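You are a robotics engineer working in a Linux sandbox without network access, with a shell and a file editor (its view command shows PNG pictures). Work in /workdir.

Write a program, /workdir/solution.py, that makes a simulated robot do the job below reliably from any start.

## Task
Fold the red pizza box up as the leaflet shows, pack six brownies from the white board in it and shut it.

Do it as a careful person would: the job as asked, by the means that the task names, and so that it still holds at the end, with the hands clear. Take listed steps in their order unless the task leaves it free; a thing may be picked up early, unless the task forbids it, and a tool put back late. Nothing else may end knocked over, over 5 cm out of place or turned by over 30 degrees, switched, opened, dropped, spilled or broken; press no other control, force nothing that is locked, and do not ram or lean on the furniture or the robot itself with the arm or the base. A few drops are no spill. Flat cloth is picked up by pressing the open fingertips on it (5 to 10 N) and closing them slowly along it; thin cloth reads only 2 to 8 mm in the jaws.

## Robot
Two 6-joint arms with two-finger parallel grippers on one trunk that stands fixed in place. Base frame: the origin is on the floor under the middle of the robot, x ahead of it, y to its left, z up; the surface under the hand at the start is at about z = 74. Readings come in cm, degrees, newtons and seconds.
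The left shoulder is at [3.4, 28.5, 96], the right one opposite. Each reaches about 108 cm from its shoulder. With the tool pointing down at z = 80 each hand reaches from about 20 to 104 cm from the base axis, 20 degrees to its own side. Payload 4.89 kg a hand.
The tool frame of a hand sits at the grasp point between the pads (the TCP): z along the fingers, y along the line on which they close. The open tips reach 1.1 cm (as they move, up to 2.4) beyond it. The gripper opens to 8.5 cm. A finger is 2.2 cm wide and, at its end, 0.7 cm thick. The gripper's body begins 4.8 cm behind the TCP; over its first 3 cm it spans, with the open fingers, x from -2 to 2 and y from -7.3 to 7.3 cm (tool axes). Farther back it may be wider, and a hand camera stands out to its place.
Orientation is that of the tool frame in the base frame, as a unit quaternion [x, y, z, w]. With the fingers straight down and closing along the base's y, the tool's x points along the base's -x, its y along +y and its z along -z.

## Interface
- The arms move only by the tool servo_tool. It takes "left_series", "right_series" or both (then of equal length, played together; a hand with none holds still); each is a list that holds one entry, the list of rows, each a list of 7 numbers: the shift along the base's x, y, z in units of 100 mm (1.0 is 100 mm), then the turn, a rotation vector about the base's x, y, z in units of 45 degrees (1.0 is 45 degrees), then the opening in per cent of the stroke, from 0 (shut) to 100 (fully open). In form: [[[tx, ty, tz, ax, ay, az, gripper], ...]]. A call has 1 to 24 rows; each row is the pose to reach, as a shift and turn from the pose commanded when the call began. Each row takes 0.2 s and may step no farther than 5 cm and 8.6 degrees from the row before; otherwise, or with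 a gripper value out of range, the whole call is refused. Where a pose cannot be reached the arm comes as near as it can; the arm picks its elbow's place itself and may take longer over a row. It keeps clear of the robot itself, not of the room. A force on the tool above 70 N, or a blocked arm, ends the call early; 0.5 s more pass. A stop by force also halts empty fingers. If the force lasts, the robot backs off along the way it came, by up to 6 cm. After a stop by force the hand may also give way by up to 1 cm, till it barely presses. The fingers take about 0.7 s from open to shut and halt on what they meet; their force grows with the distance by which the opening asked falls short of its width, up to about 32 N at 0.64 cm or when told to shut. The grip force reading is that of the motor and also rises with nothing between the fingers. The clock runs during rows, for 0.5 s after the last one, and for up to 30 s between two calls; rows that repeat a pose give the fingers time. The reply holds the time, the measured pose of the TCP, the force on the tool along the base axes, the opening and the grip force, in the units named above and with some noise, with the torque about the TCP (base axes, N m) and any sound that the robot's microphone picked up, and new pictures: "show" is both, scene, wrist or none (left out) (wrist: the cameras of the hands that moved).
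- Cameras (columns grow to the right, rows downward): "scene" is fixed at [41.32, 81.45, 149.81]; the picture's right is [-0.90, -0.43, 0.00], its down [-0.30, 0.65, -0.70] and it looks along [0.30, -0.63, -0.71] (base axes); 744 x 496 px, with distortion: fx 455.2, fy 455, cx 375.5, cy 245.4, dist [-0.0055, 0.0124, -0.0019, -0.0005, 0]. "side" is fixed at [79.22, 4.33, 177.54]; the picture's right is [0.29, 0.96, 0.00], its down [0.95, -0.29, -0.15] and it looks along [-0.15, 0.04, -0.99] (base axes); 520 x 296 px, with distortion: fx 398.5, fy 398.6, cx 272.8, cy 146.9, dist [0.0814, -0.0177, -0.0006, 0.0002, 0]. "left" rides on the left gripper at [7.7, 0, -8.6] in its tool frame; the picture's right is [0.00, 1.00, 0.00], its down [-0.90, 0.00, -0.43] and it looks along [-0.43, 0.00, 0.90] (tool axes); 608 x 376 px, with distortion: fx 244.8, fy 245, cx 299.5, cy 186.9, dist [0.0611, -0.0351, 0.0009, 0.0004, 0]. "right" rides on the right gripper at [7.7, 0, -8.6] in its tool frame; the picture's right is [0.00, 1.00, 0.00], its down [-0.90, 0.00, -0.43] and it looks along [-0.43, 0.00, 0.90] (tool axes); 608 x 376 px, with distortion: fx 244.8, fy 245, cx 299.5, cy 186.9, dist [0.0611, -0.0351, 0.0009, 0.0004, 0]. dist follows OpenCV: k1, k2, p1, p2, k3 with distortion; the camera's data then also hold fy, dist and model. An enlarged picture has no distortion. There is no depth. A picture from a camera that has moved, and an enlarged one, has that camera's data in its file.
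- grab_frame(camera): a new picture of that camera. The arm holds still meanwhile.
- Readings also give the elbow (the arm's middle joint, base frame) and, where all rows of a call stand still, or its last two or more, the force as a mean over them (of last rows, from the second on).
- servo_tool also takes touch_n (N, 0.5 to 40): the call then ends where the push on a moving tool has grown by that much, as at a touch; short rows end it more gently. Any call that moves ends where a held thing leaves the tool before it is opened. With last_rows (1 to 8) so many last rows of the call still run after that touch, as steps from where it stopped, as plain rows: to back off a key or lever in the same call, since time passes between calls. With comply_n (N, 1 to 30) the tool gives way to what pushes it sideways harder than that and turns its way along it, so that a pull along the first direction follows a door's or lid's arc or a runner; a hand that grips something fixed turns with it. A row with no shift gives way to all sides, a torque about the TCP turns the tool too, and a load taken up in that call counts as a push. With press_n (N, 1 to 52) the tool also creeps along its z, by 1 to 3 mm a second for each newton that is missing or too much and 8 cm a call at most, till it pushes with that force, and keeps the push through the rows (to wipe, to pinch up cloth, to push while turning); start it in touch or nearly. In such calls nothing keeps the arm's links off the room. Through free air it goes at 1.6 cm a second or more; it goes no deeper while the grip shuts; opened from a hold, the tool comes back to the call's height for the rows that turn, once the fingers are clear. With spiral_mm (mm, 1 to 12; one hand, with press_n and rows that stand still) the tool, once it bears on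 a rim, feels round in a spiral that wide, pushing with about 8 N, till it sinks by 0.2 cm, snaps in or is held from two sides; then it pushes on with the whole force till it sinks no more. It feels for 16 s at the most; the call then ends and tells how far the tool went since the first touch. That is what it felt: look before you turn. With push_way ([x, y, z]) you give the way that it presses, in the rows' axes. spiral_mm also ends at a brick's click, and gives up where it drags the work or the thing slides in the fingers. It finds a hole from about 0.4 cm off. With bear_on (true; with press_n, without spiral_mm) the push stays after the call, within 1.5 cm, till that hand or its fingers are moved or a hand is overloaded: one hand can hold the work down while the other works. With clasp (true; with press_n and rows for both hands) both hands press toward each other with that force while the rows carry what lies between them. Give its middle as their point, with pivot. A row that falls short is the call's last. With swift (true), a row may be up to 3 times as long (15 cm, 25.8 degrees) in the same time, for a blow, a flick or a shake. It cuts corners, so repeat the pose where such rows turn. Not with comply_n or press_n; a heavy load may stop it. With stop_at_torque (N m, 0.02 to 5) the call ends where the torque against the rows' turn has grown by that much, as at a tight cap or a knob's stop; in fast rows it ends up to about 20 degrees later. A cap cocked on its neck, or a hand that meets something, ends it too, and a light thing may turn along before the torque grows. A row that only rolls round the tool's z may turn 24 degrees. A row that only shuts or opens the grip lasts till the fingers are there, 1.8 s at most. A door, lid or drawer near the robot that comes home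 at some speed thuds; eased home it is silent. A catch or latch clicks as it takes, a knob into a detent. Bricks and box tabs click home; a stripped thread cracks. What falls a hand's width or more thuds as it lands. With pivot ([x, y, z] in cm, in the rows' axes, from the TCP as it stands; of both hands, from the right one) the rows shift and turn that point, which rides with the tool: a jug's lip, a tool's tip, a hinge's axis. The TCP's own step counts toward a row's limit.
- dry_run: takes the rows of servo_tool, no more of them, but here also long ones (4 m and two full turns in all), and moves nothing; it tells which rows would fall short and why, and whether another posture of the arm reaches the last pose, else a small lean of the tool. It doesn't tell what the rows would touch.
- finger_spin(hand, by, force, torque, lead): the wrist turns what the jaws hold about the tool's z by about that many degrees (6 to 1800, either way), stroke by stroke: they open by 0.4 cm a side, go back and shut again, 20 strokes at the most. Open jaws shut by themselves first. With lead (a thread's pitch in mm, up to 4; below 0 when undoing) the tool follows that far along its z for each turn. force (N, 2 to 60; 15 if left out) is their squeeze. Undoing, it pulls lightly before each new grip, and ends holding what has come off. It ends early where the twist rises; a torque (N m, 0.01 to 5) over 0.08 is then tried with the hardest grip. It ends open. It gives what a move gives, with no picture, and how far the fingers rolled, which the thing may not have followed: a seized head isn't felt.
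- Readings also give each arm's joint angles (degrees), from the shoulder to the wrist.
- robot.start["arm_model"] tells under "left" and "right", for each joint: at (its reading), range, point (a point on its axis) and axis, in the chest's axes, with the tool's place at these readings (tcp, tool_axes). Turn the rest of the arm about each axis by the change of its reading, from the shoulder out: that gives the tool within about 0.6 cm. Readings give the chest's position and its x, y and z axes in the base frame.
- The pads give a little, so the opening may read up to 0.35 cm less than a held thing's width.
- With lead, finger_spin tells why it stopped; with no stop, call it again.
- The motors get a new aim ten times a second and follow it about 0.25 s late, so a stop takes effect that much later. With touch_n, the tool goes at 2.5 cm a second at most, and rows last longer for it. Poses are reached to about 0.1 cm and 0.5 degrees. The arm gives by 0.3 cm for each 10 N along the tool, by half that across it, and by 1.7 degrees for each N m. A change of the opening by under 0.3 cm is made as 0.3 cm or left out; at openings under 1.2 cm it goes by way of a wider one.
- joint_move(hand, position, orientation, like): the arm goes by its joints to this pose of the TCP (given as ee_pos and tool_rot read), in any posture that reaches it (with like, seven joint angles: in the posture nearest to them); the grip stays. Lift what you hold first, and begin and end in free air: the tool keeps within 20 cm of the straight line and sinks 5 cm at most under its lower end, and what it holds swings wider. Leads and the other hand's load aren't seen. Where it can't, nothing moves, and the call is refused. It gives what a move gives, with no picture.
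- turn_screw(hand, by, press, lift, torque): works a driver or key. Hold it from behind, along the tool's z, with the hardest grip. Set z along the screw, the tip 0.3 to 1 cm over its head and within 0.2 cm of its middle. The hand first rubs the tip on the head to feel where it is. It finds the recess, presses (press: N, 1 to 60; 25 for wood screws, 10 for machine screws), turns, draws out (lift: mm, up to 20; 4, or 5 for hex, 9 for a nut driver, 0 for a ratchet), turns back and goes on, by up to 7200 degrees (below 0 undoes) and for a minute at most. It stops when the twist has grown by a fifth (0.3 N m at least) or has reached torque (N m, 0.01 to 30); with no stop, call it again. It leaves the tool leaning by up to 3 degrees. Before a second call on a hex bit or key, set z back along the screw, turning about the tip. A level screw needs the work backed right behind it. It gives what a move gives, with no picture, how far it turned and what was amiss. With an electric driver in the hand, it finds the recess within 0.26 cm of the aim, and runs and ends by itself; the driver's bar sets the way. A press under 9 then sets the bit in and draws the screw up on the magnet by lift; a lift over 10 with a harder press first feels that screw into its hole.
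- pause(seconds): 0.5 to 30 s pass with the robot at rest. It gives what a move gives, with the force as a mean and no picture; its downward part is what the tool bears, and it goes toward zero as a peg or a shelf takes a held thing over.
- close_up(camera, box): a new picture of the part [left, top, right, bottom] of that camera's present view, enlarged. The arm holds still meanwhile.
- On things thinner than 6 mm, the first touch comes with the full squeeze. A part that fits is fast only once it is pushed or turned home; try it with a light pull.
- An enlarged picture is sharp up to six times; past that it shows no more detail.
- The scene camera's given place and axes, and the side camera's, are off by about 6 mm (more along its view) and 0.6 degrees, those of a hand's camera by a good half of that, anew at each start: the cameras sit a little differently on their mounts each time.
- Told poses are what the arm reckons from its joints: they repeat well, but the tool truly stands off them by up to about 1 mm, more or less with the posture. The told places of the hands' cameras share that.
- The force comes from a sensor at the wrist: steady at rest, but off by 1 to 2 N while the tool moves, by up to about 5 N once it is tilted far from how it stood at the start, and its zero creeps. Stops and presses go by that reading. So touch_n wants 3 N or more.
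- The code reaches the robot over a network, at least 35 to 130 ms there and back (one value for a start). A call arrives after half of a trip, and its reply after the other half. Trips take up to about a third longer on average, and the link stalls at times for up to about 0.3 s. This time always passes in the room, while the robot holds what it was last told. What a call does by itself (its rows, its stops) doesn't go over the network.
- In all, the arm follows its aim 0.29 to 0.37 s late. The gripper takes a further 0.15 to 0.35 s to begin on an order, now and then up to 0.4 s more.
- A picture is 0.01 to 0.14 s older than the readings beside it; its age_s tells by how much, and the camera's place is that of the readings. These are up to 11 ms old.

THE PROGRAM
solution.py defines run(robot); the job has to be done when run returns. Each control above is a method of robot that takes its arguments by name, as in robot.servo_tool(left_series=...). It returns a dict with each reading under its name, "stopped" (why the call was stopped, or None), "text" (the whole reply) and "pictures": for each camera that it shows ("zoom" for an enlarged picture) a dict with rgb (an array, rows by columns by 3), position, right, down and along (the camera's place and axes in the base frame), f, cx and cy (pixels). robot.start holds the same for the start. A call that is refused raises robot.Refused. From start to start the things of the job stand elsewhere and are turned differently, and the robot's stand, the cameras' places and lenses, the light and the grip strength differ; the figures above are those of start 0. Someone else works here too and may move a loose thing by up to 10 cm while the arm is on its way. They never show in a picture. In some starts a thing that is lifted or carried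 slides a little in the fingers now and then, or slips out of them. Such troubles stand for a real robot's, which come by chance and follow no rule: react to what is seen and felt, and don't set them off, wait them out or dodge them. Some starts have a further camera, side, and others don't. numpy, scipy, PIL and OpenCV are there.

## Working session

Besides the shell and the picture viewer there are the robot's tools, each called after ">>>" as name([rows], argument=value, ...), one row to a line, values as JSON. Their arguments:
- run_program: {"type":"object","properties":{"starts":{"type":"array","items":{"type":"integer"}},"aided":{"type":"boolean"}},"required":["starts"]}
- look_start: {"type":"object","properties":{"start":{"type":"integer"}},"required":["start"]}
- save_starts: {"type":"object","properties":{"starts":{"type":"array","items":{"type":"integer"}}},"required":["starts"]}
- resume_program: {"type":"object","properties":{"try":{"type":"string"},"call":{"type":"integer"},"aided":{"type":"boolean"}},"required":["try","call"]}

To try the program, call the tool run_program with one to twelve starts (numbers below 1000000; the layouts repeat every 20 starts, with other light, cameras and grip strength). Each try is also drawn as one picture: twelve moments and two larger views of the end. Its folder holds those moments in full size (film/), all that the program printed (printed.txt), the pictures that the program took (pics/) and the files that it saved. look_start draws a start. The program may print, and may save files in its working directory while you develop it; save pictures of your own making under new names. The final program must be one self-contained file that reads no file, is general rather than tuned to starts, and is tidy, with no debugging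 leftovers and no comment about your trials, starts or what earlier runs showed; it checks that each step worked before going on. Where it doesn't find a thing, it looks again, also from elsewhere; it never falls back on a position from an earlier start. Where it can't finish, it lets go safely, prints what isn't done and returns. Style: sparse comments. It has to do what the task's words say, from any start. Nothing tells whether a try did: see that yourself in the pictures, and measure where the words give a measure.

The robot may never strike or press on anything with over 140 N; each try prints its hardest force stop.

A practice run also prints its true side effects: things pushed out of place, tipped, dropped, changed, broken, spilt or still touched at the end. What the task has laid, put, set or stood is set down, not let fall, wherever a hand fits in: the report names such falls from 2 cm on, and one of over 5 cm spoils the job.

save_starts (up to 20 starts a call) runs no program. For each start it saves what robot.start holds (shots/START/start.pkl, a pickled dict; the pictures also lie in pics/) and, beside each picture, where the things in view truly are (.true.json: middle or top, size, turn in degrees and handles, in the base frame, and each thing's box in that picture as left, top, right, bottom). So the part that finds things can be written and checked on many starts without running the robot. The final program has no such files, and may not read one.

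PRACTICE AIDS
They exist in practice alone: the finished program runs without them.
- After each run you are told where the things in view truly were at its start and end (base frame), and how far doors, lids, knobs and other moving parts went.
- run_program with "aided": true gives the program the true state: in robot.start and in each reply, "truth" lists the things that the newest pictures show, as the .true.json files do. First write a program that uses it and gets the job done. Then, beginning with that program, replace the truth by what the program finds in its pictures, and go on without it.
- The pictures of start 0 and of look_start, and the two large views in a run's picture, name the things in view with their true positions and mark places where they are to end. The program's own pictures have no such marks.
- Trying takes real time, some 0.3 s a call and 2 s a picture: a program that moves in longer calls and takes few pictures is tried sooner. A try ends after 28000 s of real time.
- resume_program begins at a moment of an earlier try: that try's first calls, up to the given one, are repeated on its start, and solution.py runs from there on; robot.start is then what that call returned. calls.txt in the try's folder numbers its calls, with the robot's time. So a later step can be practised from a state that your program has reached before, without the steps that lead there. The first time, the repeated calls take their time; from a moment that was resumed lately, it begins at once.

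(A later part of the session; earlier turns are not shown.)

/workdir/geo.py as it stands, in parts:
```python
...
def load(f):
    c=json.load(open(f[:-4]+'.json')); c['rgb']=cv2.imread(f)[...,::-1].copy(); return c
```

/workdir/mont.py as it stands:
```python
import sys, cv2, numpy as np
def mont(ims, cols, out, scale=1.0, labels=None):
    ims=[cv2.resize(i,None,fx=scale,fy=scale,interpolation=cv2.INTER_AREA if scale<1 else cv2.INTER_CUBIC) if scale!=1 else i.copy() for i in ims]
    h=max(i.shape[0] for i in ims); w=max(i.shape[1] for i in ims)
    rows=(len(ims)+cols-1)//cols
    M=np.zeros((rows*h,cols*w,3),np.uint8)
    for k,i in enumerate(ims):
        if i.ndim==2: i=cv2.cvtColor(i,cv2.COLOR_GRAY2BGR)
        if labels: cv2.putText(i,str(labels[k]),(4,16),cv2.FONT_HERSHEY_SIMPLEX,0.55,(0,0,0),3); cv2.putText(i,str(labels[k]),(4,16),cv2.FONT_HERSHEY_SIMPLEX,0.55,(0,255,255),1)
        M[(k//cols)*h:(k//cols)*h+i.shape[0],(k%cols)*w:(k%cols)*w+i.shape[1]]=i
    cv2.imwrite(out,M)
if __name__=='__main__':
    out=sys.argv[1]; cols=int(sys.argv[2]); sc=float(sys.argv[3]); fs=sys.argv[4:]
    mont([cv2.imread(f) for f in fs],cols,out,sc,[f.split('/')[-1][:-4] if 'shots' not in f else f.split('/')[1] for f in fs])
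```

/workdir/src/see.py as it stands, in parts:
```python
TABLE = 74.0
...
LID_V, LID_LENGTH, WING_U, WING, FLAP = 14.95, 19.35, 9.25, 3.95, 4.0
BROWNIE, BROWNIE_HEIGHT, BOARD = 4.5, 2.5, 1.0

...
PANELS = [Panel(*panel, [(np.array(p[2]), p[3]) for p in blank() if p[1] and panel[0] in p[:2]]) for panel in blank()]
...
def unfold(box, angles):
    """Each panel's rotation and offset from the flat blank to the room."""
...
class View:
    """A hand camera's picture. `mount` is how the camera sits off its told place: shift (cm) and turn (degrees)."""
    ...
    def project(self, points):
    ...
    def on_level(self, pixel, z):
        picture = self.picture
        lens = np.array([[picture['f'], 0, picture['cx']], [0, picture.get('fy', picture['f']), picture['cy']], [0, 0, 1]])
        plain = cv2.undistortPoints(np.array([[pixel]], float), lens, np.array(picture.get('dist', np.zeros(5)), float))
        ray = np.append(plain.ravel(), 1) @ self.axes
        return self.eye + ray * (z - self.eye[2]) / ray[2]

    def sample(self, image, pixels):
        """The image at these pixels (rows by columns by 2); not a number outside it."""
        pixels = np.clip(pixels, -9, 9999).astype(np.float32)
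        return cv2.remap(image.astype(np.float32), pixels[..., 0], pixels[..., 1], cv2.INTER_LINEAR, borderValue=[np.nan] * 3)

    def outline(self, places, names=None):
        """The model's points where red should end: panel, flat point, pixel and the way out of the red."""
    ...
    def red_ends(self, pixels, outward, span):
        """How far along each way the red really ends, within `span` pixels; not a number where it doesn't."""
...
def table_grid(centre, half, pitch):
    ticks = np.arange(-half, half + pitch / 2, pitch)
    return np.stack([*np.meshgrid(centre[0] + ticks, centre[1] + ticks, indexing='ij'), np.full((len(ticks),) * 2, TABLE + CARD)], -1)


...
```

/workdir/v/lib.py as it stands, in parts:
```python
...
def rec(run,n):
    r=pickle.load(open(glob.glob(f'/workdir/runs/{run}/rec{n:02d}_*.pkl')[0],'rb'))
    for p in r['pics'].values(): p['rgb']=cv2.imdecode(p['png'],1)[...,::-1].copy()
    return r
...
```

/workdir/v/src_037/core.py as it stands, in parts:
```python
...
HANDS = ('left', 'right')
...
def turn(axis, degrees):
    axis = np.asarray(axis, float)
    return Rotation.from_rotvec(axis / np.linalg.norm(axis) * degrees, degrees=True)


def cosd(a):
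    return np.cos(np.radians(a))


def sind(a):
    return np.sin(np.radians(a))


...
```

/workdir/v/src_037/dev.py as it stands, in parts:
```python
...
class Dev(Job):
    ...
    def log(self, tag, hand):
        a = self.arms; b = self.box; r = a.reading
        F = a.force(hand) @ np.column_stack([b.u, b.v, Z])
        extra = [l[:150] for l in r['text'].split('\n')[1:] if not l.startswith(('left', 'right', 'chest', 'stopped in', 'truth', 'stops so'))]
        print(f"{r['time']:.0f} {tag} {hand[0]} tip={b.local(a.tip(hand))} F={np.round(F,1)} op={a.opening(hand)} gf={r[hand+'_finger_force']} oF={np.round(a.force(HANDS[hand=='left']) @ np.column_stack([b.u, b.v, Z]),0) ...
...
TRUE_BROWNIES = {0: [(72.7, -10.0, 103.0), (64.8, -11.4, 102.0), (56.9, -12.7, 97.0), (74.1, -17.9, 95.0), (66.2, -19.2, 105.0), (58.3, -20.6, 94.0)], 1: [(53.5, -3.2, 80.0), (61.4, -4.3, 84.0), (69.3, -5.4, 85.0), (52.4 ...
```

View /workdir/v/a.png

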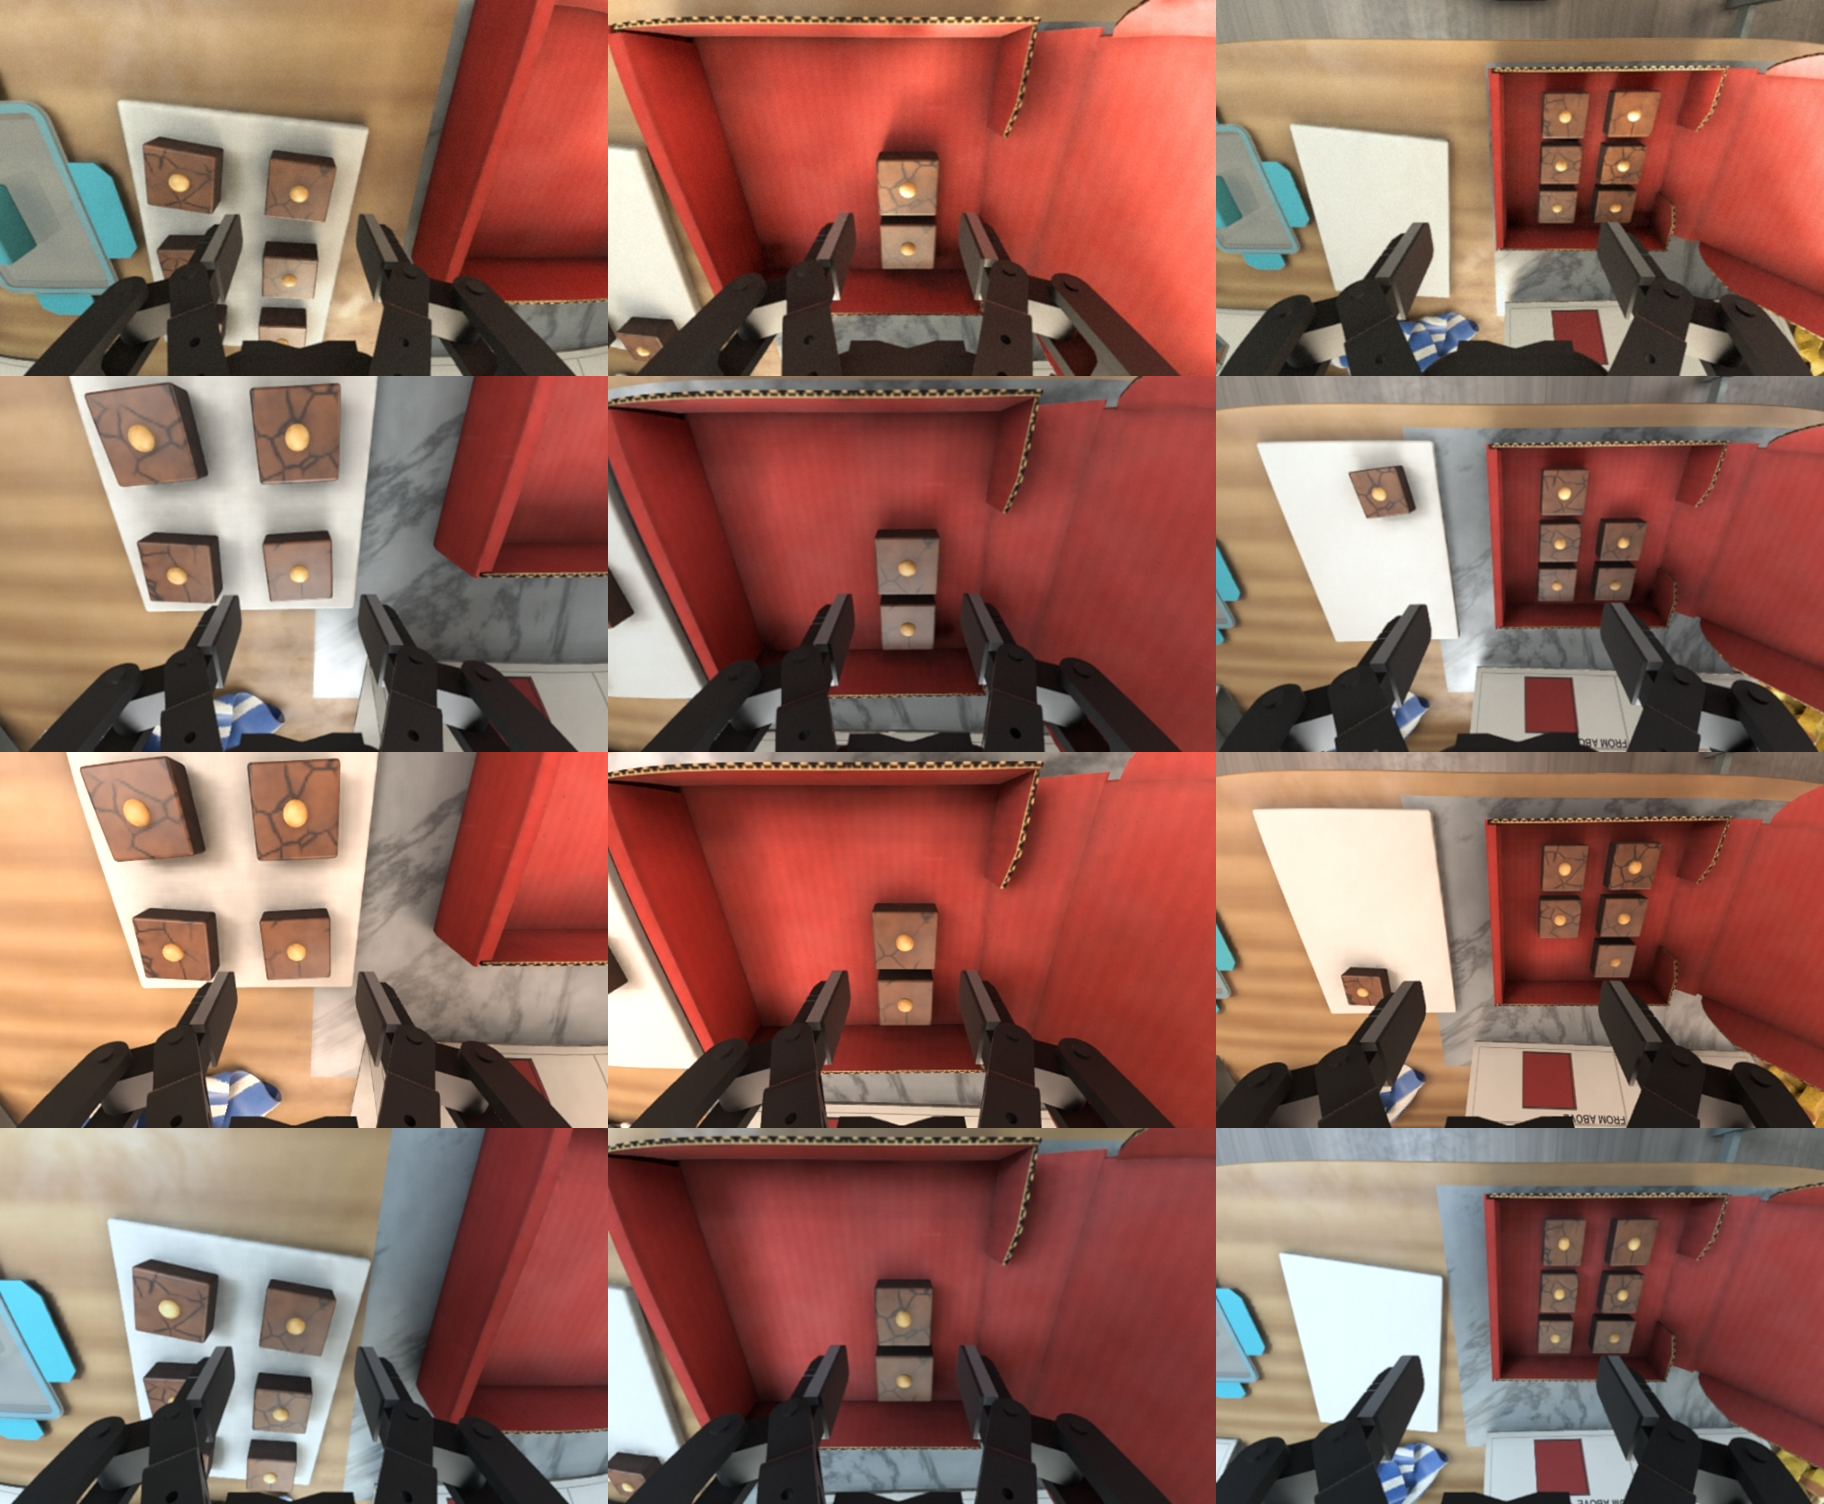

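```bash
cd /workdir; cat >> src/see.py <<'EOF'


def scan(view, box, angles, crease, candidates):
    """The angle among the candidates at which this crease's panels best match the picture."""
    family = [crease]
    family += [panel.name for _ in range(3) for panel in PANELS if panel.parent in family]
    scores = []
    for angle in candidates:
        _, _, pixels, outward = view.outline(unfold(box, {**angles, crease: angle}), family)
        way = view.red_ends(pixels, outward, 3)
        scores.append(np.where(np.isfinite(way), np.exp(-way ** 2 / 4), -0.3).sum())
    return candidates[int(np.argmax(scores))], max(scores)


def table_edge(views):
    """The x at which the grey floor gives way to the wooden top, or None."""
    xs, steps_up = np.arange(15, 70, 0.25), 0
    for view in views:
        ys = view.eye[1] + np.arange(-24, 24, 0.5)
        pixels = view.project(np.stack([*np.meshgrid(xs, ys, indexing='ij'), np.full((len(xs), len(ys)), TABLE)], -1))
        r, _, b = view.sample(np.where((view.red | view.dark)[..., None], np.nan, view.rgb), pixels).transpose(2, 0, 1)
        warmth = (r - b) / (r + b + 20)
        steps_up = steps_up + np.nansum(np.clip(warmth[4:] - warmth[:-4], -0.08, 0.08), 1) / 0.08
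    steps_up = np.convolve(steps_up, [0.25, 0.5, 0.25], 'same')
    return xs[2 + steps_up.argmax()], steps_up.max()


def nuts(view, centre, half, level):
    """Pixels of the nuts on those brownies that stand at about this level."""
    pitch = 0.15
    grid = table_grid(centre, half, pitch)
    grid[..., 2] = level + BROWNIE_HEIGHT + NUT
    pixels = view.project(grid)
    rgb = np.nan_to_num(view.sample(view.rgb, pixels), nan=255)
    middle, patch = cv2.GaussianBlur(rgb, (0, 0), 0.22 / pitch), cv2.GaussianBlur(rgb, (0, 0), 0.2 / pitch)
    ring = np.array([np.roll(patch, np.rint(1.35 / pitch * np.array([cosd(a), sind(a)])).astype(int), (0, 1)) for a in range(0, 360, 30)])
    contrast = (middle[..., :2].sum(-1) + 10) / (ring[..., :2].sum(-1).max(0) + 10)
    (r, g, b), crust = middle.transpose(2, 0, 1), np.median(ring, 0)
    found = (contrast > 1.12) & (r + g > 2.2 * b) & (r > 0.9 * g) & (g > 0.65 * r) & (crust[..., 0] > crust[..., 1]) & (crust[..., 1] > 0.5 * crust[..., 0])
    count, labels = cv2.connectedComponents(found.astype(np.uint8))
    return [np.average(pixels[labels == k], 0, contrast[labels == k] - 1.1) for k in range(1, count)]


def brownie_at(view, nut, levels):
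    """The brownie under this nut: how clear its edges are, the middle of its foot, its yaw."""
    yaws = np.arange(-45, 45, 1.5)
    outs = np.stack([cosd(yaws[:, None] + [0, 90, 180, 270]), sind(yaws[:, None] + [0, 90, 180, 270]), np.zeros((len(yaws), 4))], -1)
    rim = outs[:, :, None] * (BROWNIE / 2 - BEVEL) + np.cross(Z, outs)[:, :, None] * np.linspace(-1.8, 1.8, 9)[:, None]
    shade = np.log(view.rgb + 25)
    best = []
    for level in levels:
        top = view.on_level(nut, level + BROWNIE_HEIGHT + NUT) - NUT * Z
        gap = outs[:, :, None] * np.linalg.norm(top - view.eye) / view.picture['f'] * 1.5
        inner, outer = (view.sample(shade, view.project(top + rim + s * gap).reshape(len(yaws), -1, 2)) for s in (-1, 1))
        step = np.nan_to_num(np.linalg.norm((outer - inner).reshape(len(yaws), 4, -1, 3), axis=-1))
        score = np.sqrt(step).mean((1, 2))
        best.append((score.max(), level, top - BROWNIE_HEIGHT * Z, yaws[score.argmax()]))
    score, _, foot, yaw = max(best)
    return score, foot, yaw
EOF
sed -i 's/^BROWNIE, BROWNIE_HEIGHT, BOARD = 4.5, 2.5, 1.0/BROWNIE, BROWNIE_HEIGHT, BEVEL, NUT, BOARD = 4.5, 2.5, 0.1, 0.3, 1.0/' src/see.py
cat > v/t6.py <<'EOF'
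exec(open('/workdir/v/lib.py').read())
import re
exec([l for l in open('/workdir/src/dev.py') if l.startswith('TRUE_BROWNIES')][0])
EDGE = {11: 51.5, 7: 40.5, 4: 50.5, 1: 42, 17: 39.5, 14: 31}
for run in ('034_start7','034_start11','034_start31','034_start4','034_start1'):
  m=pickle.load(open(f'/workdir/runs/{run}/mounts.pkl','rb')); S=int(run[9:])%20
  r=rec(run,1); print(run,'edge',table_edge([View(h,r['pics'][h],m[h]) for h in HANDS]),EDGE[S])
  for n in (1,15,16,21):
    try: r=rec(run,n)
    except IndexError: continue
    v=View('right',r['pics']['right'],m['right']); T=np.array(TRUE_BROWNIES[S])
    tb=[(*t['centre'][:2],t['yaw']) for t in r['truth'] if t['name']=='brownie']
    if n==21 and tb: T=np.array(tb)
    t=time.time(); out=[]
    for px in nuts(v,v.eye+8*X,28,75):
        s,foot,yaw=brownie_at(v,px,np.arange(73,77,0.25)); k=np.linalg.norm(T[:,:2]-foot[:2],axis=1).argmin(); d=foot[:2]-T[k,:2]
        out.append(f'[{s:.2f} {d[0]:+.1f},{d[1]:+.1f} z{foot[2]-74:.2f} a{(yaw-T[k,2]+45)%90-45:+.0f}]' if np.abs(d).max()<2 else f'({s:.2f} @{foot[0]:.0f},{foot[1]:.0f})')
    print(' ',n,' '.join(out),round(time.time()-t,1))
EOF
python3 v/t6.py
```

```text
034_start7 edge (np.float64(40.0), np.float64(129.23942375183105)) 40.5
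  1 [0.76 -0.4,+0.4 z2.75 a+0] [0.78 -0.5,-0.1 z2.75 a+0] [0.75 -0.3,+0.1 z0.75 a-0] [0.79 -0.2,+0.1 z1.00 a+1] [0.84 -0.6,+0.3 z1.50 a-0] [0.82 -0.7,-0.1 z1.50 a+2] 0.2
  15 [0.78 -0.4,+0.3 z1.25 a-1] [0.67 -1.0,-0.2 z2.50 a+2] [0.77 -1.3,+0.4 z2.00 a-2] [0.70 -1.3,-0.1 z2.25 a+1] (0.41 @62,-2) [0.75 -1.1,+0.3 z1.50 a-0] 0.2
  16 [0.85 -0.3,+0.3 z0.75 a+0] [0.68 -0.4,+0.1 z1.00 a-1] [0.49 -1.1,+1.9 z-1.00 a+24] (0.45 @60,-21) (0.46 @62,-27) (0.32 @66,7) (0.38 @65,-29) (0.42 @65,-25) 0.2
  21 [0.95 -0.1,-0.1 z0.75 a+0] [0.96 -0.1,-0.4 z0.75 a+0] [0.96 -0.4,-0.1 z0.75 a+0] [0.92 -0.3,-0.4 z0.75 a+0] [1.08 -0.8,-0.3 z1.25 a+0] [0.96 -0.7,-0.5 z1.00 a+0] (0.42 @77,-20) (0.42 @78,-11) (0.41 @78,-11) 0.2
034_start11 edge (np.float64(49.75), np.float64(130.62312698364258)) 51.5
  1 [0.74 +0.1,+0.0 z0.75 a-0] [0.79 +0.3,+0.2 z0.00 a+1] [0.79 -0.3,+0.0 z1.50 a+0] [0.80 +0.5,+0.4 z-0.25 a-2] [0.78 +0.3,+0.2 z0.25 a-2] [0.75 -1.3,-0.1 z2.75 a+2] 0.2
  15 [0.75 -0.2,-0.2 z2.50 a-0] [0.75 -0.2,+0.4 z2.50 a-0] [0.81 +0.2,+0.2 z0.50 a+0] [0.75 -0.4,-0.0 z1.75 a+0] [0.77 -0.9,+0.4 z2.00 a-3] [0.73 -1.4,-0.2 z2.50 a+0] 0.2
  16 [0.85 +0.2,+0.6 z1.25 a-2] [0.75 +0.2,+0.1 z1.25 a+0] [0.98 +0.0,+0.3 z0.75 a-2] [0.78 -0.1,+0.1 z1.00 a+0] (0.34 @79,4) 0.2
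  21 [0.82 +0.1,+0.6 z1.50 a+0] [0.90 +0.0,-0.1 z0.50 a+0] [0.96 -0.2,-0.4 z0.75 a+0] [0.97 -0.2,-0.2 z0.75 a+0] [0.97 -0.4,-0.3 z1.00 a+0] [0.94 -0.4,-0.5 z1.00 a-2] 0.2
034_start31 edge (np.float64(49.75), np.float64(130.99998474121094)) 51.5
  1 [0.79 +0.1,-0.2 z0.50 a-0] [0.81 +0.2,-0.1 z0.00 a+1] [0.86 -0.3,-0.3 z1.25 a-2] [0.83 +0.2,-0.1 z0.25 a-3] [0.85 -0.9,-0.3 z2.00 a+2] [0.83 +0.4,-0.0 z0.00 a-1] 0.2
  15 [0.81 -0.2,+0.2 z2.50 a-0] [0.86 -0.2,-0.5 z2.25 a-0] [0.86 -0.1,-0.1 z0.75 a+0] [0.86 -0.5,-0.3 z1.75 a+0] [0.85 -0.3,-0.1 z1.00 a+2] [0.82 -0.7,-0.3 z1.50 a-1] (0.37 @88,-11) 0.2
  16 [0.85 +0.1,+0.2 z1.00 a+0] [0.82 +0.1,-0.1 z1.25 a+0] [0.83 -0.2,-0.1 z1.00 a-1] [1.03 -0.0,+0.1 z0.75 a+0] (0.37 @92,12) (0.34 @88,-23) 0.2
  21 [0.88 +0.0,-0.2 z0.00 a-1] [0.86 -0.0,-0.5 z0.50 a-1] [0.81 -0.1,-0.2 z0.25 a+0] [1.02 -0.2,-0.5 z0.50 a+0] [1.09 -0.1,-0.2 z0.25 a-1] [1.00 -0.9,+0.8 z1.75 a+0] (0.34 @89,-10) 0.2
034_start4 edge (np.float64(50.0), np.float64(191.99996948242188)) 50.5
  1 [0.82 -0.0,-0.1 z1.00 a+0] [0.81 -0.3,-0.2 z1.50 a+2] [0.78 -0.7,+0.1 z1.75 a-0] [0.82 -0.9,-0.1 z2.25 a+1] [0.82 -0.4,+0.1 z1.25 a-0] [0.77 -0.6,-0.1 z1.50 a+2] 0.2
  15 [0.81 -0.2,+0.0 z1.25 a+0] [0.79 -0.7,-0.3 z2.25 a+2] (0.45 @72,-34) [0.84 -0.4,+0.0 z1.00 a+1] [0.83 -0.8,-0.2 z1.75 a+1] [0.77 -0.6,+0.2 z1.25 a-0] [0.70 -1.4,-0.1 z2.00 a+0] 0.2
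  16 [0.96 -0.1,+0.2 z1.00 a+0] [0.73 -0.2,-0.1 z1.00 a+0] [0.74 -0.3,-0.1 z1.00 a-0] [0.72 -0.9,+0.0 z1.25 a-2] 0.1
  21 [0.65 +0.2,-0.1 z-0.25 a-2] [0.69 +0.3,+0.3 z-1.00 a+2] [0.72 -0.2,-0.2 z0.50 a+0] [0.74 +0.2,-0.1 z-0.25 a-2] [0.82 +0.5,+0.0 z-0.75 a+0] [1.00 -0.3,-0.5 z0.75 a+0] 0.2
034_start1 edge (np.float64(40.0), np.float64(191.85175323486328)) 42
  1 [0.76 +0.0,-0.0 z0.50 a+1] [0.92 -0.1,-0.5 z1.75 a-0] [0.82 +0.4,+0.2 z-0.75 a+0] [0.93 +0.0,-0.1 z0.75 a+0] [0.85 +0.2,+0.1 z0.25 a+2] [0.92 -0.1,-0.1 z1.00 a+0] 0.2
```

```bash
cd /workdir; python3 - <<'EOF'
s=open('src/see.py').read()
i=s.index('def brownie_at')
s=s[:i]+'''def brownie_at(view, nut, level, below, above):
    """The brownie under this nut, its foot within so much of a level: how clear it is, the foot's middle, its yaw."""
    pitch, top = 0.05, view.on_level(nut, level + BROWNIE_HEIGHT)
    height = view.eye[2] - top[2]
    yaws, ways = np.arange(-45, 45, 1.5), np.arange(1.1, 3.6, pitch)
    outs = np.array([turn(Z, yaw).apply([X, Y, -X, -Y]) for yaw in yaws])[:, :, None, None]
    points = top + outs * ways[:, None, None] + np.cross(Z, outs) * np.linspace(-1.5, 1.5, 11)[:, None]
    shade = view.sample(np.log(view.rgb + 25), view.project(points).reshape(len(yaws) * 4, -1, 2)).reshape(points.shape)
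    gap = max(2, round(1.2 * height / view.picture['f'] / pitch))
    step = np.sqrt(np.linalg.norm(np.nan_to_num(shade[:, :, 2 * gap:] - shade[:, :, :-2 * gap]), axis=-1)).mean(-1)
    ways, best = ways[gap:-gap], []
    for total in range(2 * len(ways) - 1):
        size = 2 * ways[0] + total * pitch
        rise = height * (1 - BROWNIE_TOP / size)
        slack = height * pitch / size
        if -below - slack <= rise <= above + slack:
            first = np.arange(max(0, total - len(ways) + 1), min(len(ways), total + 1))
            pairs = step[:, :2][..., first] + step[:, 2:][..., total - first]
            k = pairs.max(-1).sum(-1).argmax()
            middle = top + (ways[first[pairs[k].argmax(-1)]] - size / 2) @ outs[k, :2, 0, 0]
            foot = middle + (view.eye - middle) * rise / height - BROWNIE_HEIGHT * Z
            best.append((pairs[k].max(-1).sum() / 4, total, foot, yaws[k]))
    score, _, foot, yaw = max(best)
    return score, foot, yaw
'''
s=s.replace("BROWNIE, BROWNIE_HEIGHT, BEVEL, NUT, BOARD = 4.5, 2.5, 0.1, 0.3, 1.0","BROWNIE, BROWNIE_TOP, BROWNIE_HEIGHT, NUT, BOARD = 4.5, 4.45, 2.5, 0.3, 1.0")
open('src/see.py','w').write(s)
s=open('v/t6.py').read()
s=s.replace("brownie_at(v,px,np.arange(73,77,0.25))","brownie_at(v,px,75 if n!=21 else 74.3,*((1.5,1.5) if n in (16,17) else (0,0)))").replace("(1,15,16,21)","(1,15,16,17,21)")
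open('v/t6.py','w').write(s)
EOF
python3 v/t6.py
```

```text
034_start7 edge (np.float64(40.0), np.float64(129.23942375183105)) 40.5
  1 [0.76 -0.3,+0.3 z1.00 a-1] [0.81 -0.4,-0.0 z1.00 a+0] [0.79 -0.7,+0.3 z1.00 a+1] [0.82 -0.7,+0.0 z1.00 a-0] [0.76 -0.2,+0.2 z0.55 a-0] [0.75 -0.2,-0.0 z0.55 a+0] 0.2
  15 [0.65 -0.2,+0.2 z0.72 a-1] [0.66 -0.9,-0.1 z1.28 a-1] [0.66 -0.5,+0.3 z1.00 a-0] [0.59 -0.4,-0.0 z1.00 a+1] (0.38 @63,-2) [0.56 -0.3,+0.1 z0.72 a-2] 0.2
  16 [0.88 -1.1,+1.2 z2.06 a-1] [0.70 -0.8,+0.1 z0.66 a-1] (0.52 @57,-19) (0.50 @57,-20) (0.51 @61,-27) (0.41 @65,7) (0.47 @66,-31) (0.42 @66,-26) 0.2
  17 [0.67 -0.2,+1.3 z2.21 a-1] [0.89 -1.1,+1.2 z2.07 a-0] [0.76 -0.7,+0.2 z0.66 a-0] (0.43 @77,-11) (0.49 @77,1) (0.47 @76,-0) (0.42 @79,-23) (0.54 @77,-29) 0.2
  21 [0.85 -0.0,+0.1 z0.01 a+0] [0.85 -0.1,+0.0 z0.01 a+0] [0.84 -0.1,+0.1 z0.01 a+0] [0.79 -0.1,-0.1 z0.30 a+0] [0.89 -0.1,+0.1 z0.01 a+0] [0.76 -0.4,-0.2 z0.30 a+0] (0.35 @77,-19) (0.33 @77,-10) (0.36 @78,-11) 0.2
034_start11 edge (np.float64(49.75), np.float64(130.62312698364258)) 51.5
  1 [0.81 -0.2,-0.1 z1.00 a-0] [0.84 -0.3,-0.4 z1.00 a-0] [0.73 +0.1,+0.1 z0.55 a+0] [0.79 -0.1,-0.3 z1.00 a+2] [0.75 -0.3,-0.3 z1.00 a+0] [0.72 -0.2,-0.0 z1.00 a+2] 0.2
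  15 [0.77 -0.1,-0.1 z1.00 a-0] [0.79 -0.1,+0.3 z1.27 a-0] [0.72 -0.1,+0.4 z1.00 a-2] [0.66 -0.7,+0.0 z1.00 a+0] [0.67 -0.0,+0.2 z0.72 a-2] [0.61 -0.1,+0.1 z0.72 a-1] 0.2
  16 [0.88 +0.1,+0.3 z0.68 a+0] [0.78 -0.0,+0.1 z0.16 a+0] [1.00 -1.0,+1.3 z2.16 a-2] [0.80 -0.0,+0.1 z0.68 a-1] (0.39 @81,6) 0.2
  17 [0.94 -1.0,+1.3 z2.16 a-0] [0.72 -0.6,+0.1 z0.84 a-0] (0.81 @68,18) (0.36 @72,-27) (0.21 @77,13) 0.2
  21 [0.79 +0.1,+0.1 z0.58 a+0] [0.80 +0.1,+0.1 z0.01 a+0] [0.80 -0.0,-0.1 z0.30 a+0] [0.85 +0.1,+0.1 z0.01 a+0] [0.84 -0.1,-0.0 z0.30 a+0] [0.82 +0.0,+0.1 z0.01 a+0] 0.2
034_start31 edge (np.float64(49.75), np.float64(130.99998474121094)) 51.5
  1 [0.84 -0.3,-0.3 z1.00 a-0] [0.86 -0.4,-0.6 z1.00 a-0] [0.81 +0.1,-0.1 z0.56 a+0] [0.81 -0.2,-0.5 z1.00 a+2] [0.77 -0.2,-0.3 z1.00 a+0] [0.78 -0.3,-0.5 z1.00 a+0] 0.2
  15 [0.84 -0.1,+0.1 z1.27 a-0] [0.80 -0.1,-0.3 z1.00 a-0] [0.78 -0.1,+0.1 z1.00 a-2] [0.73 -0.1,-0.2 z0.73 a+0] [0.72 -0.1,-0.0 z0.73 a+0] [0.67 -0.2,-0.2 z0.73 a-1] (0.30 @87,-11) 0.2
  16 [0.89 +0.1,+0.0 z0.68 a-2] [0.84 +0.1,-0.0 z0.84 a-2] [0.85 +0.0,-0.1 z0.52 a-1] [1.03 +0.2,-0.2 z0.35 a-2] (0.52 @91,11) (0.33 @93,-26) 0.2
  17 [0.99 +0.1,-0.2 z0.52 a-0] [0.81 +0.1,-0.1 z0.52 a-0] (0.57 @63,-12) [0.80 -0.1,-0.0 z0.68 a-2] (0.85 @69,18) (0.41 @75,10) (0.34 @73,-23) [0.45 +0.3,+0.1 z0.35 a-21] 0.2
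  21 [0.74 +0.0,-0.3 z0.02 a-1] [0.74 +0.1,-0.2 z0.02 a+0] [0.71 -0.0,-0.1 z0.02 a+0] [0.86 +0.0,-0.2 z0.02 a+0] [0.86 -0.0,-0.1 z0.02 a-1] [0.78 +0.2,-0.2 z0.30 a+0] (0.32 @88,-10) 0.2
034_start4 edge (np.float64(50.0), np.float64(191.99996948242188)) 50.5
  1 [0.77 +0.2,-0.0 z0.56 a+0] [0.76 -0.1,-0.2 z1.00 a+0] [0.76 -0.2,+0.2 z1.00 a+1] [0.74 -0.1,-0.1 z1.00 a+1] [0.73 +0.1,+0.0 z0.56 a-2] [0.68 +0.1,-0.0 z0.56 a+2] 0.2
  15 [0.71 +0.1,-0.0 z0.73 a+0] [0.68 -0.2,-0.2 z1.00 a+0] (0.48 @72,-32) [0.70 -0.5,+0.3 z1.27 a-0] [0.66 -0.2,-0.1 z1.00 a+1] [0.58 -0.1,+0.1 z0.73 a-0] [0.53 -0.3,-0.0 z1.00 a+0] 0.2
  16 [0.96 +0.2,-0.2 z0.35 a+0] [0.76 -1.0,+0.3 z2.14 a+0] [0.76 -0.0,-0.0 z0.68 a+1] [0.64 -0.4,+0.1 z1.00 a+0] 0.2
  17 [0.65 +0.1,+1.0 z2.14 a+0] [0.97 +0.1,-0.1 z0.35 a+1] [0.80 +0.1,-0.0 z0.52 a+1] [0.68 +0.0,+0.0 z0.68 a+0] 0.1
  21 [0.62 +0.1,-0.4 z0.02 a+0] [0.68 +0.1,-0.5 z0.02 a+0] [0.65 -0.1,-0.5 z0.58 a+0] [0.74 -0.2,-0.8 z0.58 a+0] [0.66 -0.0,-0.3 z0.02 a+0] [0.82 +0.0,-0.1 z0.02 a+0] 0.2
034_start1 edge (np.float64(40.0), np.float64(191.85175323486328)) 42
  1 [0.85 -0.2,-0.3 z1.00 a-0] [0.93 -0.1,-0.0 z0.55 a-0] [0.82 -0.5,-0.3 z1.00 a-2] [0.91 -0.5,-0.2 z1.00 a+0] [0.80 +0.1,-0.0 z0.55 a+0] [0.88 +0.1,-0.0 z0.55 a+0] 0.2
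```

```bash
cd /workdir; python3 - <<'EOF'
s=open('src/see.py').read()
s=s.replace("""    step = np.sqrt(np.linalg.norm(np.nan_to_num(shade[:, :, 2 * gap:] - shade[:, :, :-2 * gap]), axis=-1)).mean(-1)
""","""    unlike = np.linalg.norm(shade - np.nanmedian(shade[:, :, :10], (0, 1, 2, 3)), axis=-1)
    unlike = unlike ** 2 / (unlike ** 2 + 0.4 ** 2)
    step = np.nan_to_num(unlike[:, :, 2 * gap:] - unlike[:, :, :-2 * gap]).mean(-1)
""").replace("4.5, 4.45, 2.5","4.5, 4.35, 2.5")
open('src/see.py','w').write(s)
EOF
python3 v/t6.py; python3 - <<'EOF'
exec(open('/workdir/v/lib.py').read())
r=rec('034_start7',15)
for t in r['truth']:
    if 'brownie' in t['name'] or 'board' in t['name']: print(t)
EOF
```

```text
034_start7 edge (np.float64(40.0), np.float64(129.23942375183105)) 40.5
  1 [0.52 -0.2,+0.3 z1.00 a+0] [0.58 -0.4,-0.0 z1.00 a+0] [0.59 -0.4,+0.3 z1.00 a-0] [0.63 -0.1,+0.0 z0.54 a+1] [0.58 -0.2,+0.1 z0.54 a-0] [0.53 -0.2,-0.0 z0.54 a+0] 0.2
  15 [0.50 -0.2,+0.2 z0.71 a-1] [0.37 -0.2,+0.1 z0.71 a-1] [0.47 -0.3,+0.1 z0.71 a+1] [0.31 -0.0,+0.2 z0.71 a-0] (0.07 @64,1) [0.35 -0.5,+0.1 z1.00 a-0] 0.2
  16 [0.70 -0.3,+0.3 z0.83 a-1] [0.45 +0.1,+0.2 z0.11 a-1] (0.27 @58,-21) (0.28 @58,-21) (0.17 @60,-27) (0.06 @62,4) (0.24 @65,-30) (0.12 @65,-26) 0.2
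  17 [0.43 +0.0,+0.2 z0.66 a-1] [0.69 -0.3,+0.2 z0.66 a-0] [0.47 +0.1,+0.3 z0.11 a-0] (0.11 @77,-11) (0.16 @77,0) (0.16 @77,0) (0.13 @78,-23) (0.14 @81,-31) 0.2
  21 [0.61 +0.0,+0.1 z0.00 a+0] [0.64 -0.0,+0.1 z0.00 a+0] [0.65 -0.1,+0.1 z0.00 a+0] [0.57 -0.1,-0.0 z0.00 a+0] [0.55 -0.1,+0.1 z0.00 a+0] [0.50 -0.1,-0.1 z0.00 a+0] (0.08 @76,-18) (0.07 @77,-10) (0.07 @77,-10) 0.2
034_start11 edge (np.float64(49.75), np.float64(130.62312698364258)) 51.5
  1 [0.56 +0.2,-0.0 z0.54 a-0] [0.60 +0.1,+0.1 z0.54 a-0] [0.52 +0.0,+0.1 z1.00 a+0] [0.60 +0.1,+0.2 z0.54 a-2] [0.54 +0.1,+0.2 z0.54 a+0] [0.42 +0.3,+0.3 z0.54 a-2] 0.2
  15 [0.37 -0.2,-0.1 z1.00 a-0] [0.47 +0.2,+0.1 z0.72 a-0] [0.50 +0.1,+0.1 z0.72 a+0] [0.36 +0.1,+0.3 z0.72 a+0] [0.34 +0.0,+0.1 z0.72 a+2] [0.27 +0.1,-0.1 z0.72 a+2] 0.2
  16 [0.59 +0.2,+0.3 z0.84 a+0] [0.55 -0.0,+0.2 z0.67 a+0] [0.70 +0.1,+0.2 z0.67 a+0] [0.49 +0.2,-0.0 z0.32 a+0] (0.12 @80,4) 0.2
  17 [0.73 +0.1,+0.2 z0.67 a-0] [0.41 -0.2,+0.1 z1.47 a-0] (0.63 @68,18) (0.14 @70,-26) (0.07 @76,12) 0.2
  21 [0.56 +0.1,-0.0 z0.30 a+0] [0.65 +0.1,+0.1 z0.01 a+0] [0.62 +0.1,+0.0 z0.01 a+0] [0.64 +0.1,+0.1 z0.01 a+0] [0.48 +0.2,-0.0 z0.01 a-2] [0.50 +0.1,+0.1 z0.01 a+0] 0.2
034_start31 edge (np.float64(49.75), np.float64(130.99998474121094)) 51.5
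  1 [0.63 -0.0,-0.3 z1.00 a-0] [0.67 +0.0,-0.2 z0.55 a-0] [0.64 +0.1,-0.1 z0.55 a+0] [0.64 +0.0,-0.1 z0.55 a-2] [0.49 +0.1,-0.5 z0.55 a+3] [0.59 +0.0,-0.1 z0.55 a-1] 0.2
  15 [0.57 +0.1,-0.1 z0.72 a-0] [0.40 -0.2,-0.3 z1.00 a-0] [0.61 -0.0,-0.1 z0.72 a+0] [0.44 -0.0,-0.1 z0.72 a-3] [0.44 -0.1,-0.1 z0.72 a+2] [0.36 -0.1,-0.3 z0.72 a+4] (0.05 @87,-12) 0.2
  16 [0.60 -0.0,-0.2 z0.50 a+0] [0.60 +0.1,+0.0 z1.00 a+0] [0.55 -0.0,-0.1 z0.67 a-1] [0.73 -0.1,+0.1 z0.84 a+0] (0.19 @90,10) (0.10 @89,-23) 0.2
  17 [0.77 -0.0,+0.0 z0.84 a-0] [0.59 +0.0,-0.1 z0.67 a-0] (0.23 @61,-13) [0.44 +0.6,+0.1 z0.15 a-2] (0.60 @70,19) (0.15 @74,10) (0.13 @73,-23) [0.20 -0.3,+0.1 z0.84 a-2] 0.2
  21 [0.59 +0.1,-0.1 z0.01 a-1] [0.59 +0.1,-0.2 z0.01 a+0] [0.53 +0.1,-0.1 z0.01 a+0] [0.63 +0.0,-0.2 z0.01 a+0] [0.48 +0.1,-0.2 z0.01 a-1] [0.54 +0.2,-0.2 z0.30 a-2] (0.06 @87,-11) 0.2
034_start4 edge (np.float64(50.0), np.float64(191.99996948242188)) 50.5
  1 [0.62 +0.2,+0.0 z0.55 a+0] [0.56 -0.1,-0.2 z1.00 a+0] [0.55 +0.1,-0.0 z0.55 a+2] [0.57 +0.2,-0.1 z0.55 a+1] [0.54 +0.1,-0.1 z0.55 a-0] [0.49 +0.2,-0.1 z0.55 a+0] 0.2
  15 [0.50 +0.1,-0.0 z0.72 a+0] [0.43 +0.0,-0.0 z0.72 a+0] (0.18 @71,-34) [0.51 -0.1,+0.0 z0.72 a+2] [0.37 +0.1,+0.0 z0.72 a-4] [0.38 +0.0,-0.0 z0.72 a+1] [0.30 -0.1,-0.2 z1.00 a+2] 0.2
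  16 [0.77 +0.0,+0.0 z0.67 a+0] [0.52 +0.0,-0.0 z0.67 a+0] [0.45 +0.5,-0.1 z1.16 a+1] [0.41 -0.1,+0.1 z0.84 a+4] 0.2
  17 [0.43 +0.3,-0.3 z0.33 a+0] [0.71 -0.1,+0.0 z0.67 a+1] [0.55 +0.0,-0.0 z0.67 a+1] [0.41 -0.2,+0.0 z1.00 a+0] 0.1
  21 [0.44 +0.1,-0.4 z0.01 a+0] [0.49 +0.1,+0.1 z0.01 a+0] [0.48 +0.0,+0.2 z0.30 a+0] [0.49 +0.1,+0.1 z0.01 a+0] [0.42 +0.0,-0.3 z0.01 a+0] [0.57 +0.1,-0.1 z0.01 a+0] 0.2
034_start1 edge (np.float64(40.0), np.float64(191.85175323486328)) 42
  1 [0.66 -0.1,+0.0 z0.54 a-0] [0.71 -0.1,-0.0 z0.54 a-0] [0.64 +0.0,+0.1 z0.54 a+0] [0.73 +0.0,-0.0 z0.54 a+2] [0.62 +0.1,+0.0 z0.54 a+0] [0.68 +0.1,+0.0 z0.54 a-1] 0.2
{'name': 'brownie', 'centre': [61.0, -23.2, 76.2], 'size': [4.5, 4.5, 2.5], 'yaw': 89.0, 'tilt': 0, 'foot_top_z': [75.0, 77.5]}
{'name': 'brownie', 'centre': [68.9, -24.1, 76.2], 'size': [4.5, 4.5, 2.5], 'yaw': 80.0, 'tilt': 0, 'foot_top_z': [75.0, 77.5]}
{'name': 'brownie', 'centre': [53.9, -14.4, 76.2], 'size': [4.5, 4.5, 2.5], 'yaw': 82.0, 'tilt': 0, 'foot_top_z': [75.0, 77.5]}
{'name': 'brownie', 'centre': [61.8, -15.3, 76.2], 'size': [4.5, 4.5, 2.5], 'yaw': 86.0, 'tilt': 0, 'foot_top_z': [75.0, 77.5]}
{'name': 'brownie', 'centre': [53.0, -22.4, 76.2], 'size': [4.5, 4.5, 2.5], 'yaw': 79.0, 'tilt': 0, 'foot_top_z': [75.0, 77.5]}
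{'name': 'brownie', 'centre': [69.8, -16.1, 76.2], 'size': [4.5, 4.5, 2.5], 'yaw': 87.0, 'tilt': 0, 'foot_top_z': [75.0, 77.5]}
{'name': 'white board', 'centre': [61.4, -19.2, 74.5], 'size': [17.0, 25.0, 1.0], 'yaw': -96.0, 'tilt': 0, 'foot_top_z': [74.0, 75.0]}
```

```bash
cd /workdir; sed -i 's/4.5, 4.35, 2.5/4.5, 4.28, 2.5/' src/see.py; cat > v/t7.py <<'EOF'
exec(open('/workdir/v/lib.py').read())
import json
for S in range(20):
    st=pickle.load(open(f'/workdir/shots/{S}/start.pkl','rb')); P=st['pictures']
    T={}
    for f in glob.glob(f'/workdir/shots/{S}/pics/*.true.json'):
        j=json.load(open(f)); j=j if isinstance(j,list) else j.get('things',j)
        for t in j: T[t['name']]=t
    vs=[View(h,P[h],np.zeros(6)) for h in HANDS]
    e=table_edge(vs)
    sv=View('scene',P['scene'],np.zeros(6))
    class W: pass
    w=W(); w.eye=np.array([0,0,0]); w.project=sv.project; w.sample=sv.sample; w.red=sv.red; w.dark=sv.dark; w.rgb=sv.rgb
    e2=table_edge([w])
    L=[t for n,t in T.items() if 'leaflet' in n][0]; B=T['red pizza box']; D=T['white board']
    if S==0: print(L, list(T))
    print(S,'edge',e[0],round(e[1]),'scene',e2[0],round(e2[1]),'leaflet',L.get('centre'),L.get('size'),L.get('yaw'),'box',B['centre'][:2],B['yaw'],'board',D['centre'][:2],D['yaw'], 'hands',np.round(st['left_ee_pos']),np.round(st['right_ee_pos']))
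EOF
python3 v/t7.py
```

```text
Traceback (most recent call last):
  File "/workdir/v/t7.py", line 15, in <module>
    L=[t for n,t in T.items() if 'leaflet' in n][0]; B=T['red pizza box']; D=T['white board']
      ~~~~~~~~~~~~~~~~~~~~~~~~~~~~~~~~~~~~~~~~~~^^^
IndexError: list index out of range
```

```bash
cd /workdir; python3 - <<'EOF'
import json,glob
T={}
for f in glob.glob('/workdir/shots/0/pics/*.true.json'):
    j=json.load(open(f)); 
    for t in j: T[t['name']]=t
for n,t in T.items():
    if not n.startswith('red'): print(t)
EOF
sed -i "s/L=\[t for n,t in T.items() if 'leaflet' in n\]\[0\]/L=([t for n,t in T.items() if 'leaflet' in n or 'sheet' in n or 'instr' in n]+[{}])[0]/" v/t7.py; python3 v/t7.py | cut -c1-250
```

```text
{} ['red pizza box', 'brownie', 'red pizza box inside', 'red pizza box left side', 'red pizza box left front ear', 'red pizza box front wall', 'red pizza box wall top', 'red pizza box inner wall', 'red pizza box left back ear', 'white board', 'red pi
0 edge 49.75 179 scene 49.0 76 leaflet None None None box [67.1, 21.3] -17.0 board [65.5, -15.3] -80.0 hands [57. 18. 99.] [ 53. -19. 103.]
1 edge 40.0 96 scene 37.25 71 leaflet [85.3, 25.2, 87.3] [42.0, 19.3, 26.5] -95.0 box [56.5, 30.4] -3.0 board [60.9, -8.3] -98.0 hands [ 69.  36. 106.] [ 54. -15. 104.]Traceback (most recent call last):
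  File "<stdin>", line 5, in <module>
TypeError: string indices must be integers, not 'str'
Traceback (most recent call last):
  File "/workdir/v/t7.py", line 15, in <module>
    L=([t for n,t in T.items() if 'leaflet' in n or 'sheet' in n or 'instr' in n]+[{}])[0]; B=T['red pizza box']; D=T['white board']
                                                                                                                    ~^^^^^^^^^^^^^^^
KeyError: 'white board'
```

```bash
cd /workdir; sed -i "s/D=T\['white board'\]/D=T.get('white board',dict(centre=[0,0],yaw=0))/; s/    if S==0.*//" v/t7.py; python3 v/t7.py | cut -c1-250
```

```text
0 edge 49.75 179 scene 49.0 76 leaflet None None None box [67.1, 21.3] -17.0 board [65.5, -15.3] -80.0 hands [57. 18. 99.] [ 53. -19. 103.]
1 edge 40.0 96 scene 37.25 71 leaflet [85.3, 25.2, 87.3] [42.0, 19.3, 26.5] -95.0 box [56.5, 30.4] -3.0 board [60.9, -8.3] -98.0 hands [ 69.  36. 106.] [ 54. -15. 104.]
2 edge 64.25 40 scene 28.0 79 leaflet None None None box [52.2, 15.8] 0.0 board [0, 0] 0 hands [54. 14. 98.] [ 53. -35. 104.]
3 edge 55.75 25 scene 37.75 56 leaflet [85.4, 16.0, 87.3] [42.0, 19.3, 26.5] -93.0 box [60.9, 14.8] -2.0 board [0, 0] 0 hands [67. 19. 98.] [ 63. -47. 101.]
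4 edge 49.5 191 scene 16.75 70 leaflet None None None box [68.6, 15.7] 7.0 board [72.0, -20.6] -99.0 hands [ 54.  14. 106.] [ 53. -28. 100.]
5 edge 50.0 124 scene 35.0 53 leaflet None None None box [61.2, 13.6] 0.0 board [0, 0] 0 hands [55.  8. 98.] [ 53. -40.  99.]
6 edge 40.5 90 scene 39.5 96 leaflet None None None box [57.2, 18.0] 2.0 board [0, 0] 0 hands [ 53.  17. 105.] [ 69. -37.  97.]
7 edge 68.0 23 scene 39.0 61 leaflet [85.2, 17.7, 87.3] [42.0, 19.3, 26.5] -88.0 box [56.3, 22.0] 31.0 board [0, 0] 0 hands [ 61.  16. 105.] [ 66. -35. 103.]
8 edge 65.0 21 scene 17.5 59 leaflet [79.5, 18.9, 87.3] [42.0, 19.3, 26.5] -93.0 box [53.1, 24.5] 7.0 board [0, 0] 0 hands [ 62.  26. 102.] [ 63. -28. 107.]
9 edge 68.75 27 scene 34.5 77 leaflet None None None box [50.7, 15.6] -11.0 board [0, 0] 0 hands [ 53.  17. 104.] [ 54. -36. 105.]
10 edge 49.0 29 scene 39.5 47 leaflet None None None box [58.5, 24.1] -9.0 board [60.0, -13.4] -91.0 hands [ 56.  25. 105.] [ 61. -26. 107.]
11 edge 50.0 122 scene 45.25 31 leaflet None None None box [62.8, 26.2] -5.0 board [0, 0] 0 hands [ 52.  21. 108.] [ 61. -31. 106.]
12 edge 45.5 96 scene 16.5 61 leaflet [90.3, 16.0, 87.3] [42.0, 19.3, 26.5] -97.0 box [58.8, 14.0] -11.0 board [64.4, -20.0] -96.0 hands [65. 15. 98.] [ 54. -29.  98.]
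13 edge 35.5 81 scene 24.25 10 leaflet [79.6, 7.1, 87.3] [42.0, 19.3, 26.5] -93.0 box [52.8, 15.4] -17.0 board [0, 0] 0 hands [ 64.   7. 100.] [ 49. -34. 108.]
14 edge 65.0 46 scene 56.0 35 leaflet [74.4, 18.4, 87.3] [42.0, 19.3, 26.5] -90.0 box [46.1, 23.0] 10.0 board [46.1, -14.3] -177.0 hands [67. 26. 99.] [ 52. -28. 101.]
15 edge 59.5 15 scene 38.25 39 leaflet [84.8, 19.7, 87.3] [42.0, 19.3, 26.5] -91.0 box [56.1, 23.9] 14.0 board [0, 0] 0 hands [ 64.  26. 104.] [ 68. -35. 105.]
16 edge 59.0 24 scene 30.75 96 leaflet [75.8, 20.3, 87.3] [42.0, 19.3, 26.5] -91.0 box [48.5, 17.2] 7.0 board [47.1, -16.3] -98.0 hands [ 52.  21. 107.] [ 55. -33.  99.]
17 edge 39.75 95 scene 61.25 39 leaflet None None None box [56.9, 21.5] -10.0 board [0, 0] 0 hands [ 53.  18. 100.] [ 56. -38. 107.]
18 edge 65.0 51 scene 28.5 85 leaflet [74.7, 23.6, 87.3] [42.0, 19.3, 26.5] -90.0 box [48.3, 31.7] -7.0 board [0, 0] 0 hands [74. 33. 97.] [ 68. -19. 102.]
19 edge 44.75 96 scene 43.75 96 leaflet [90.3, 18.9, 87.3] [42.0, 19.3, 26.5] -90.0 box [63.1, 19.7] -5.0 board [0, 0] 0 hands [ 73.  34. 101.] [ 59. -31. 104.]
```

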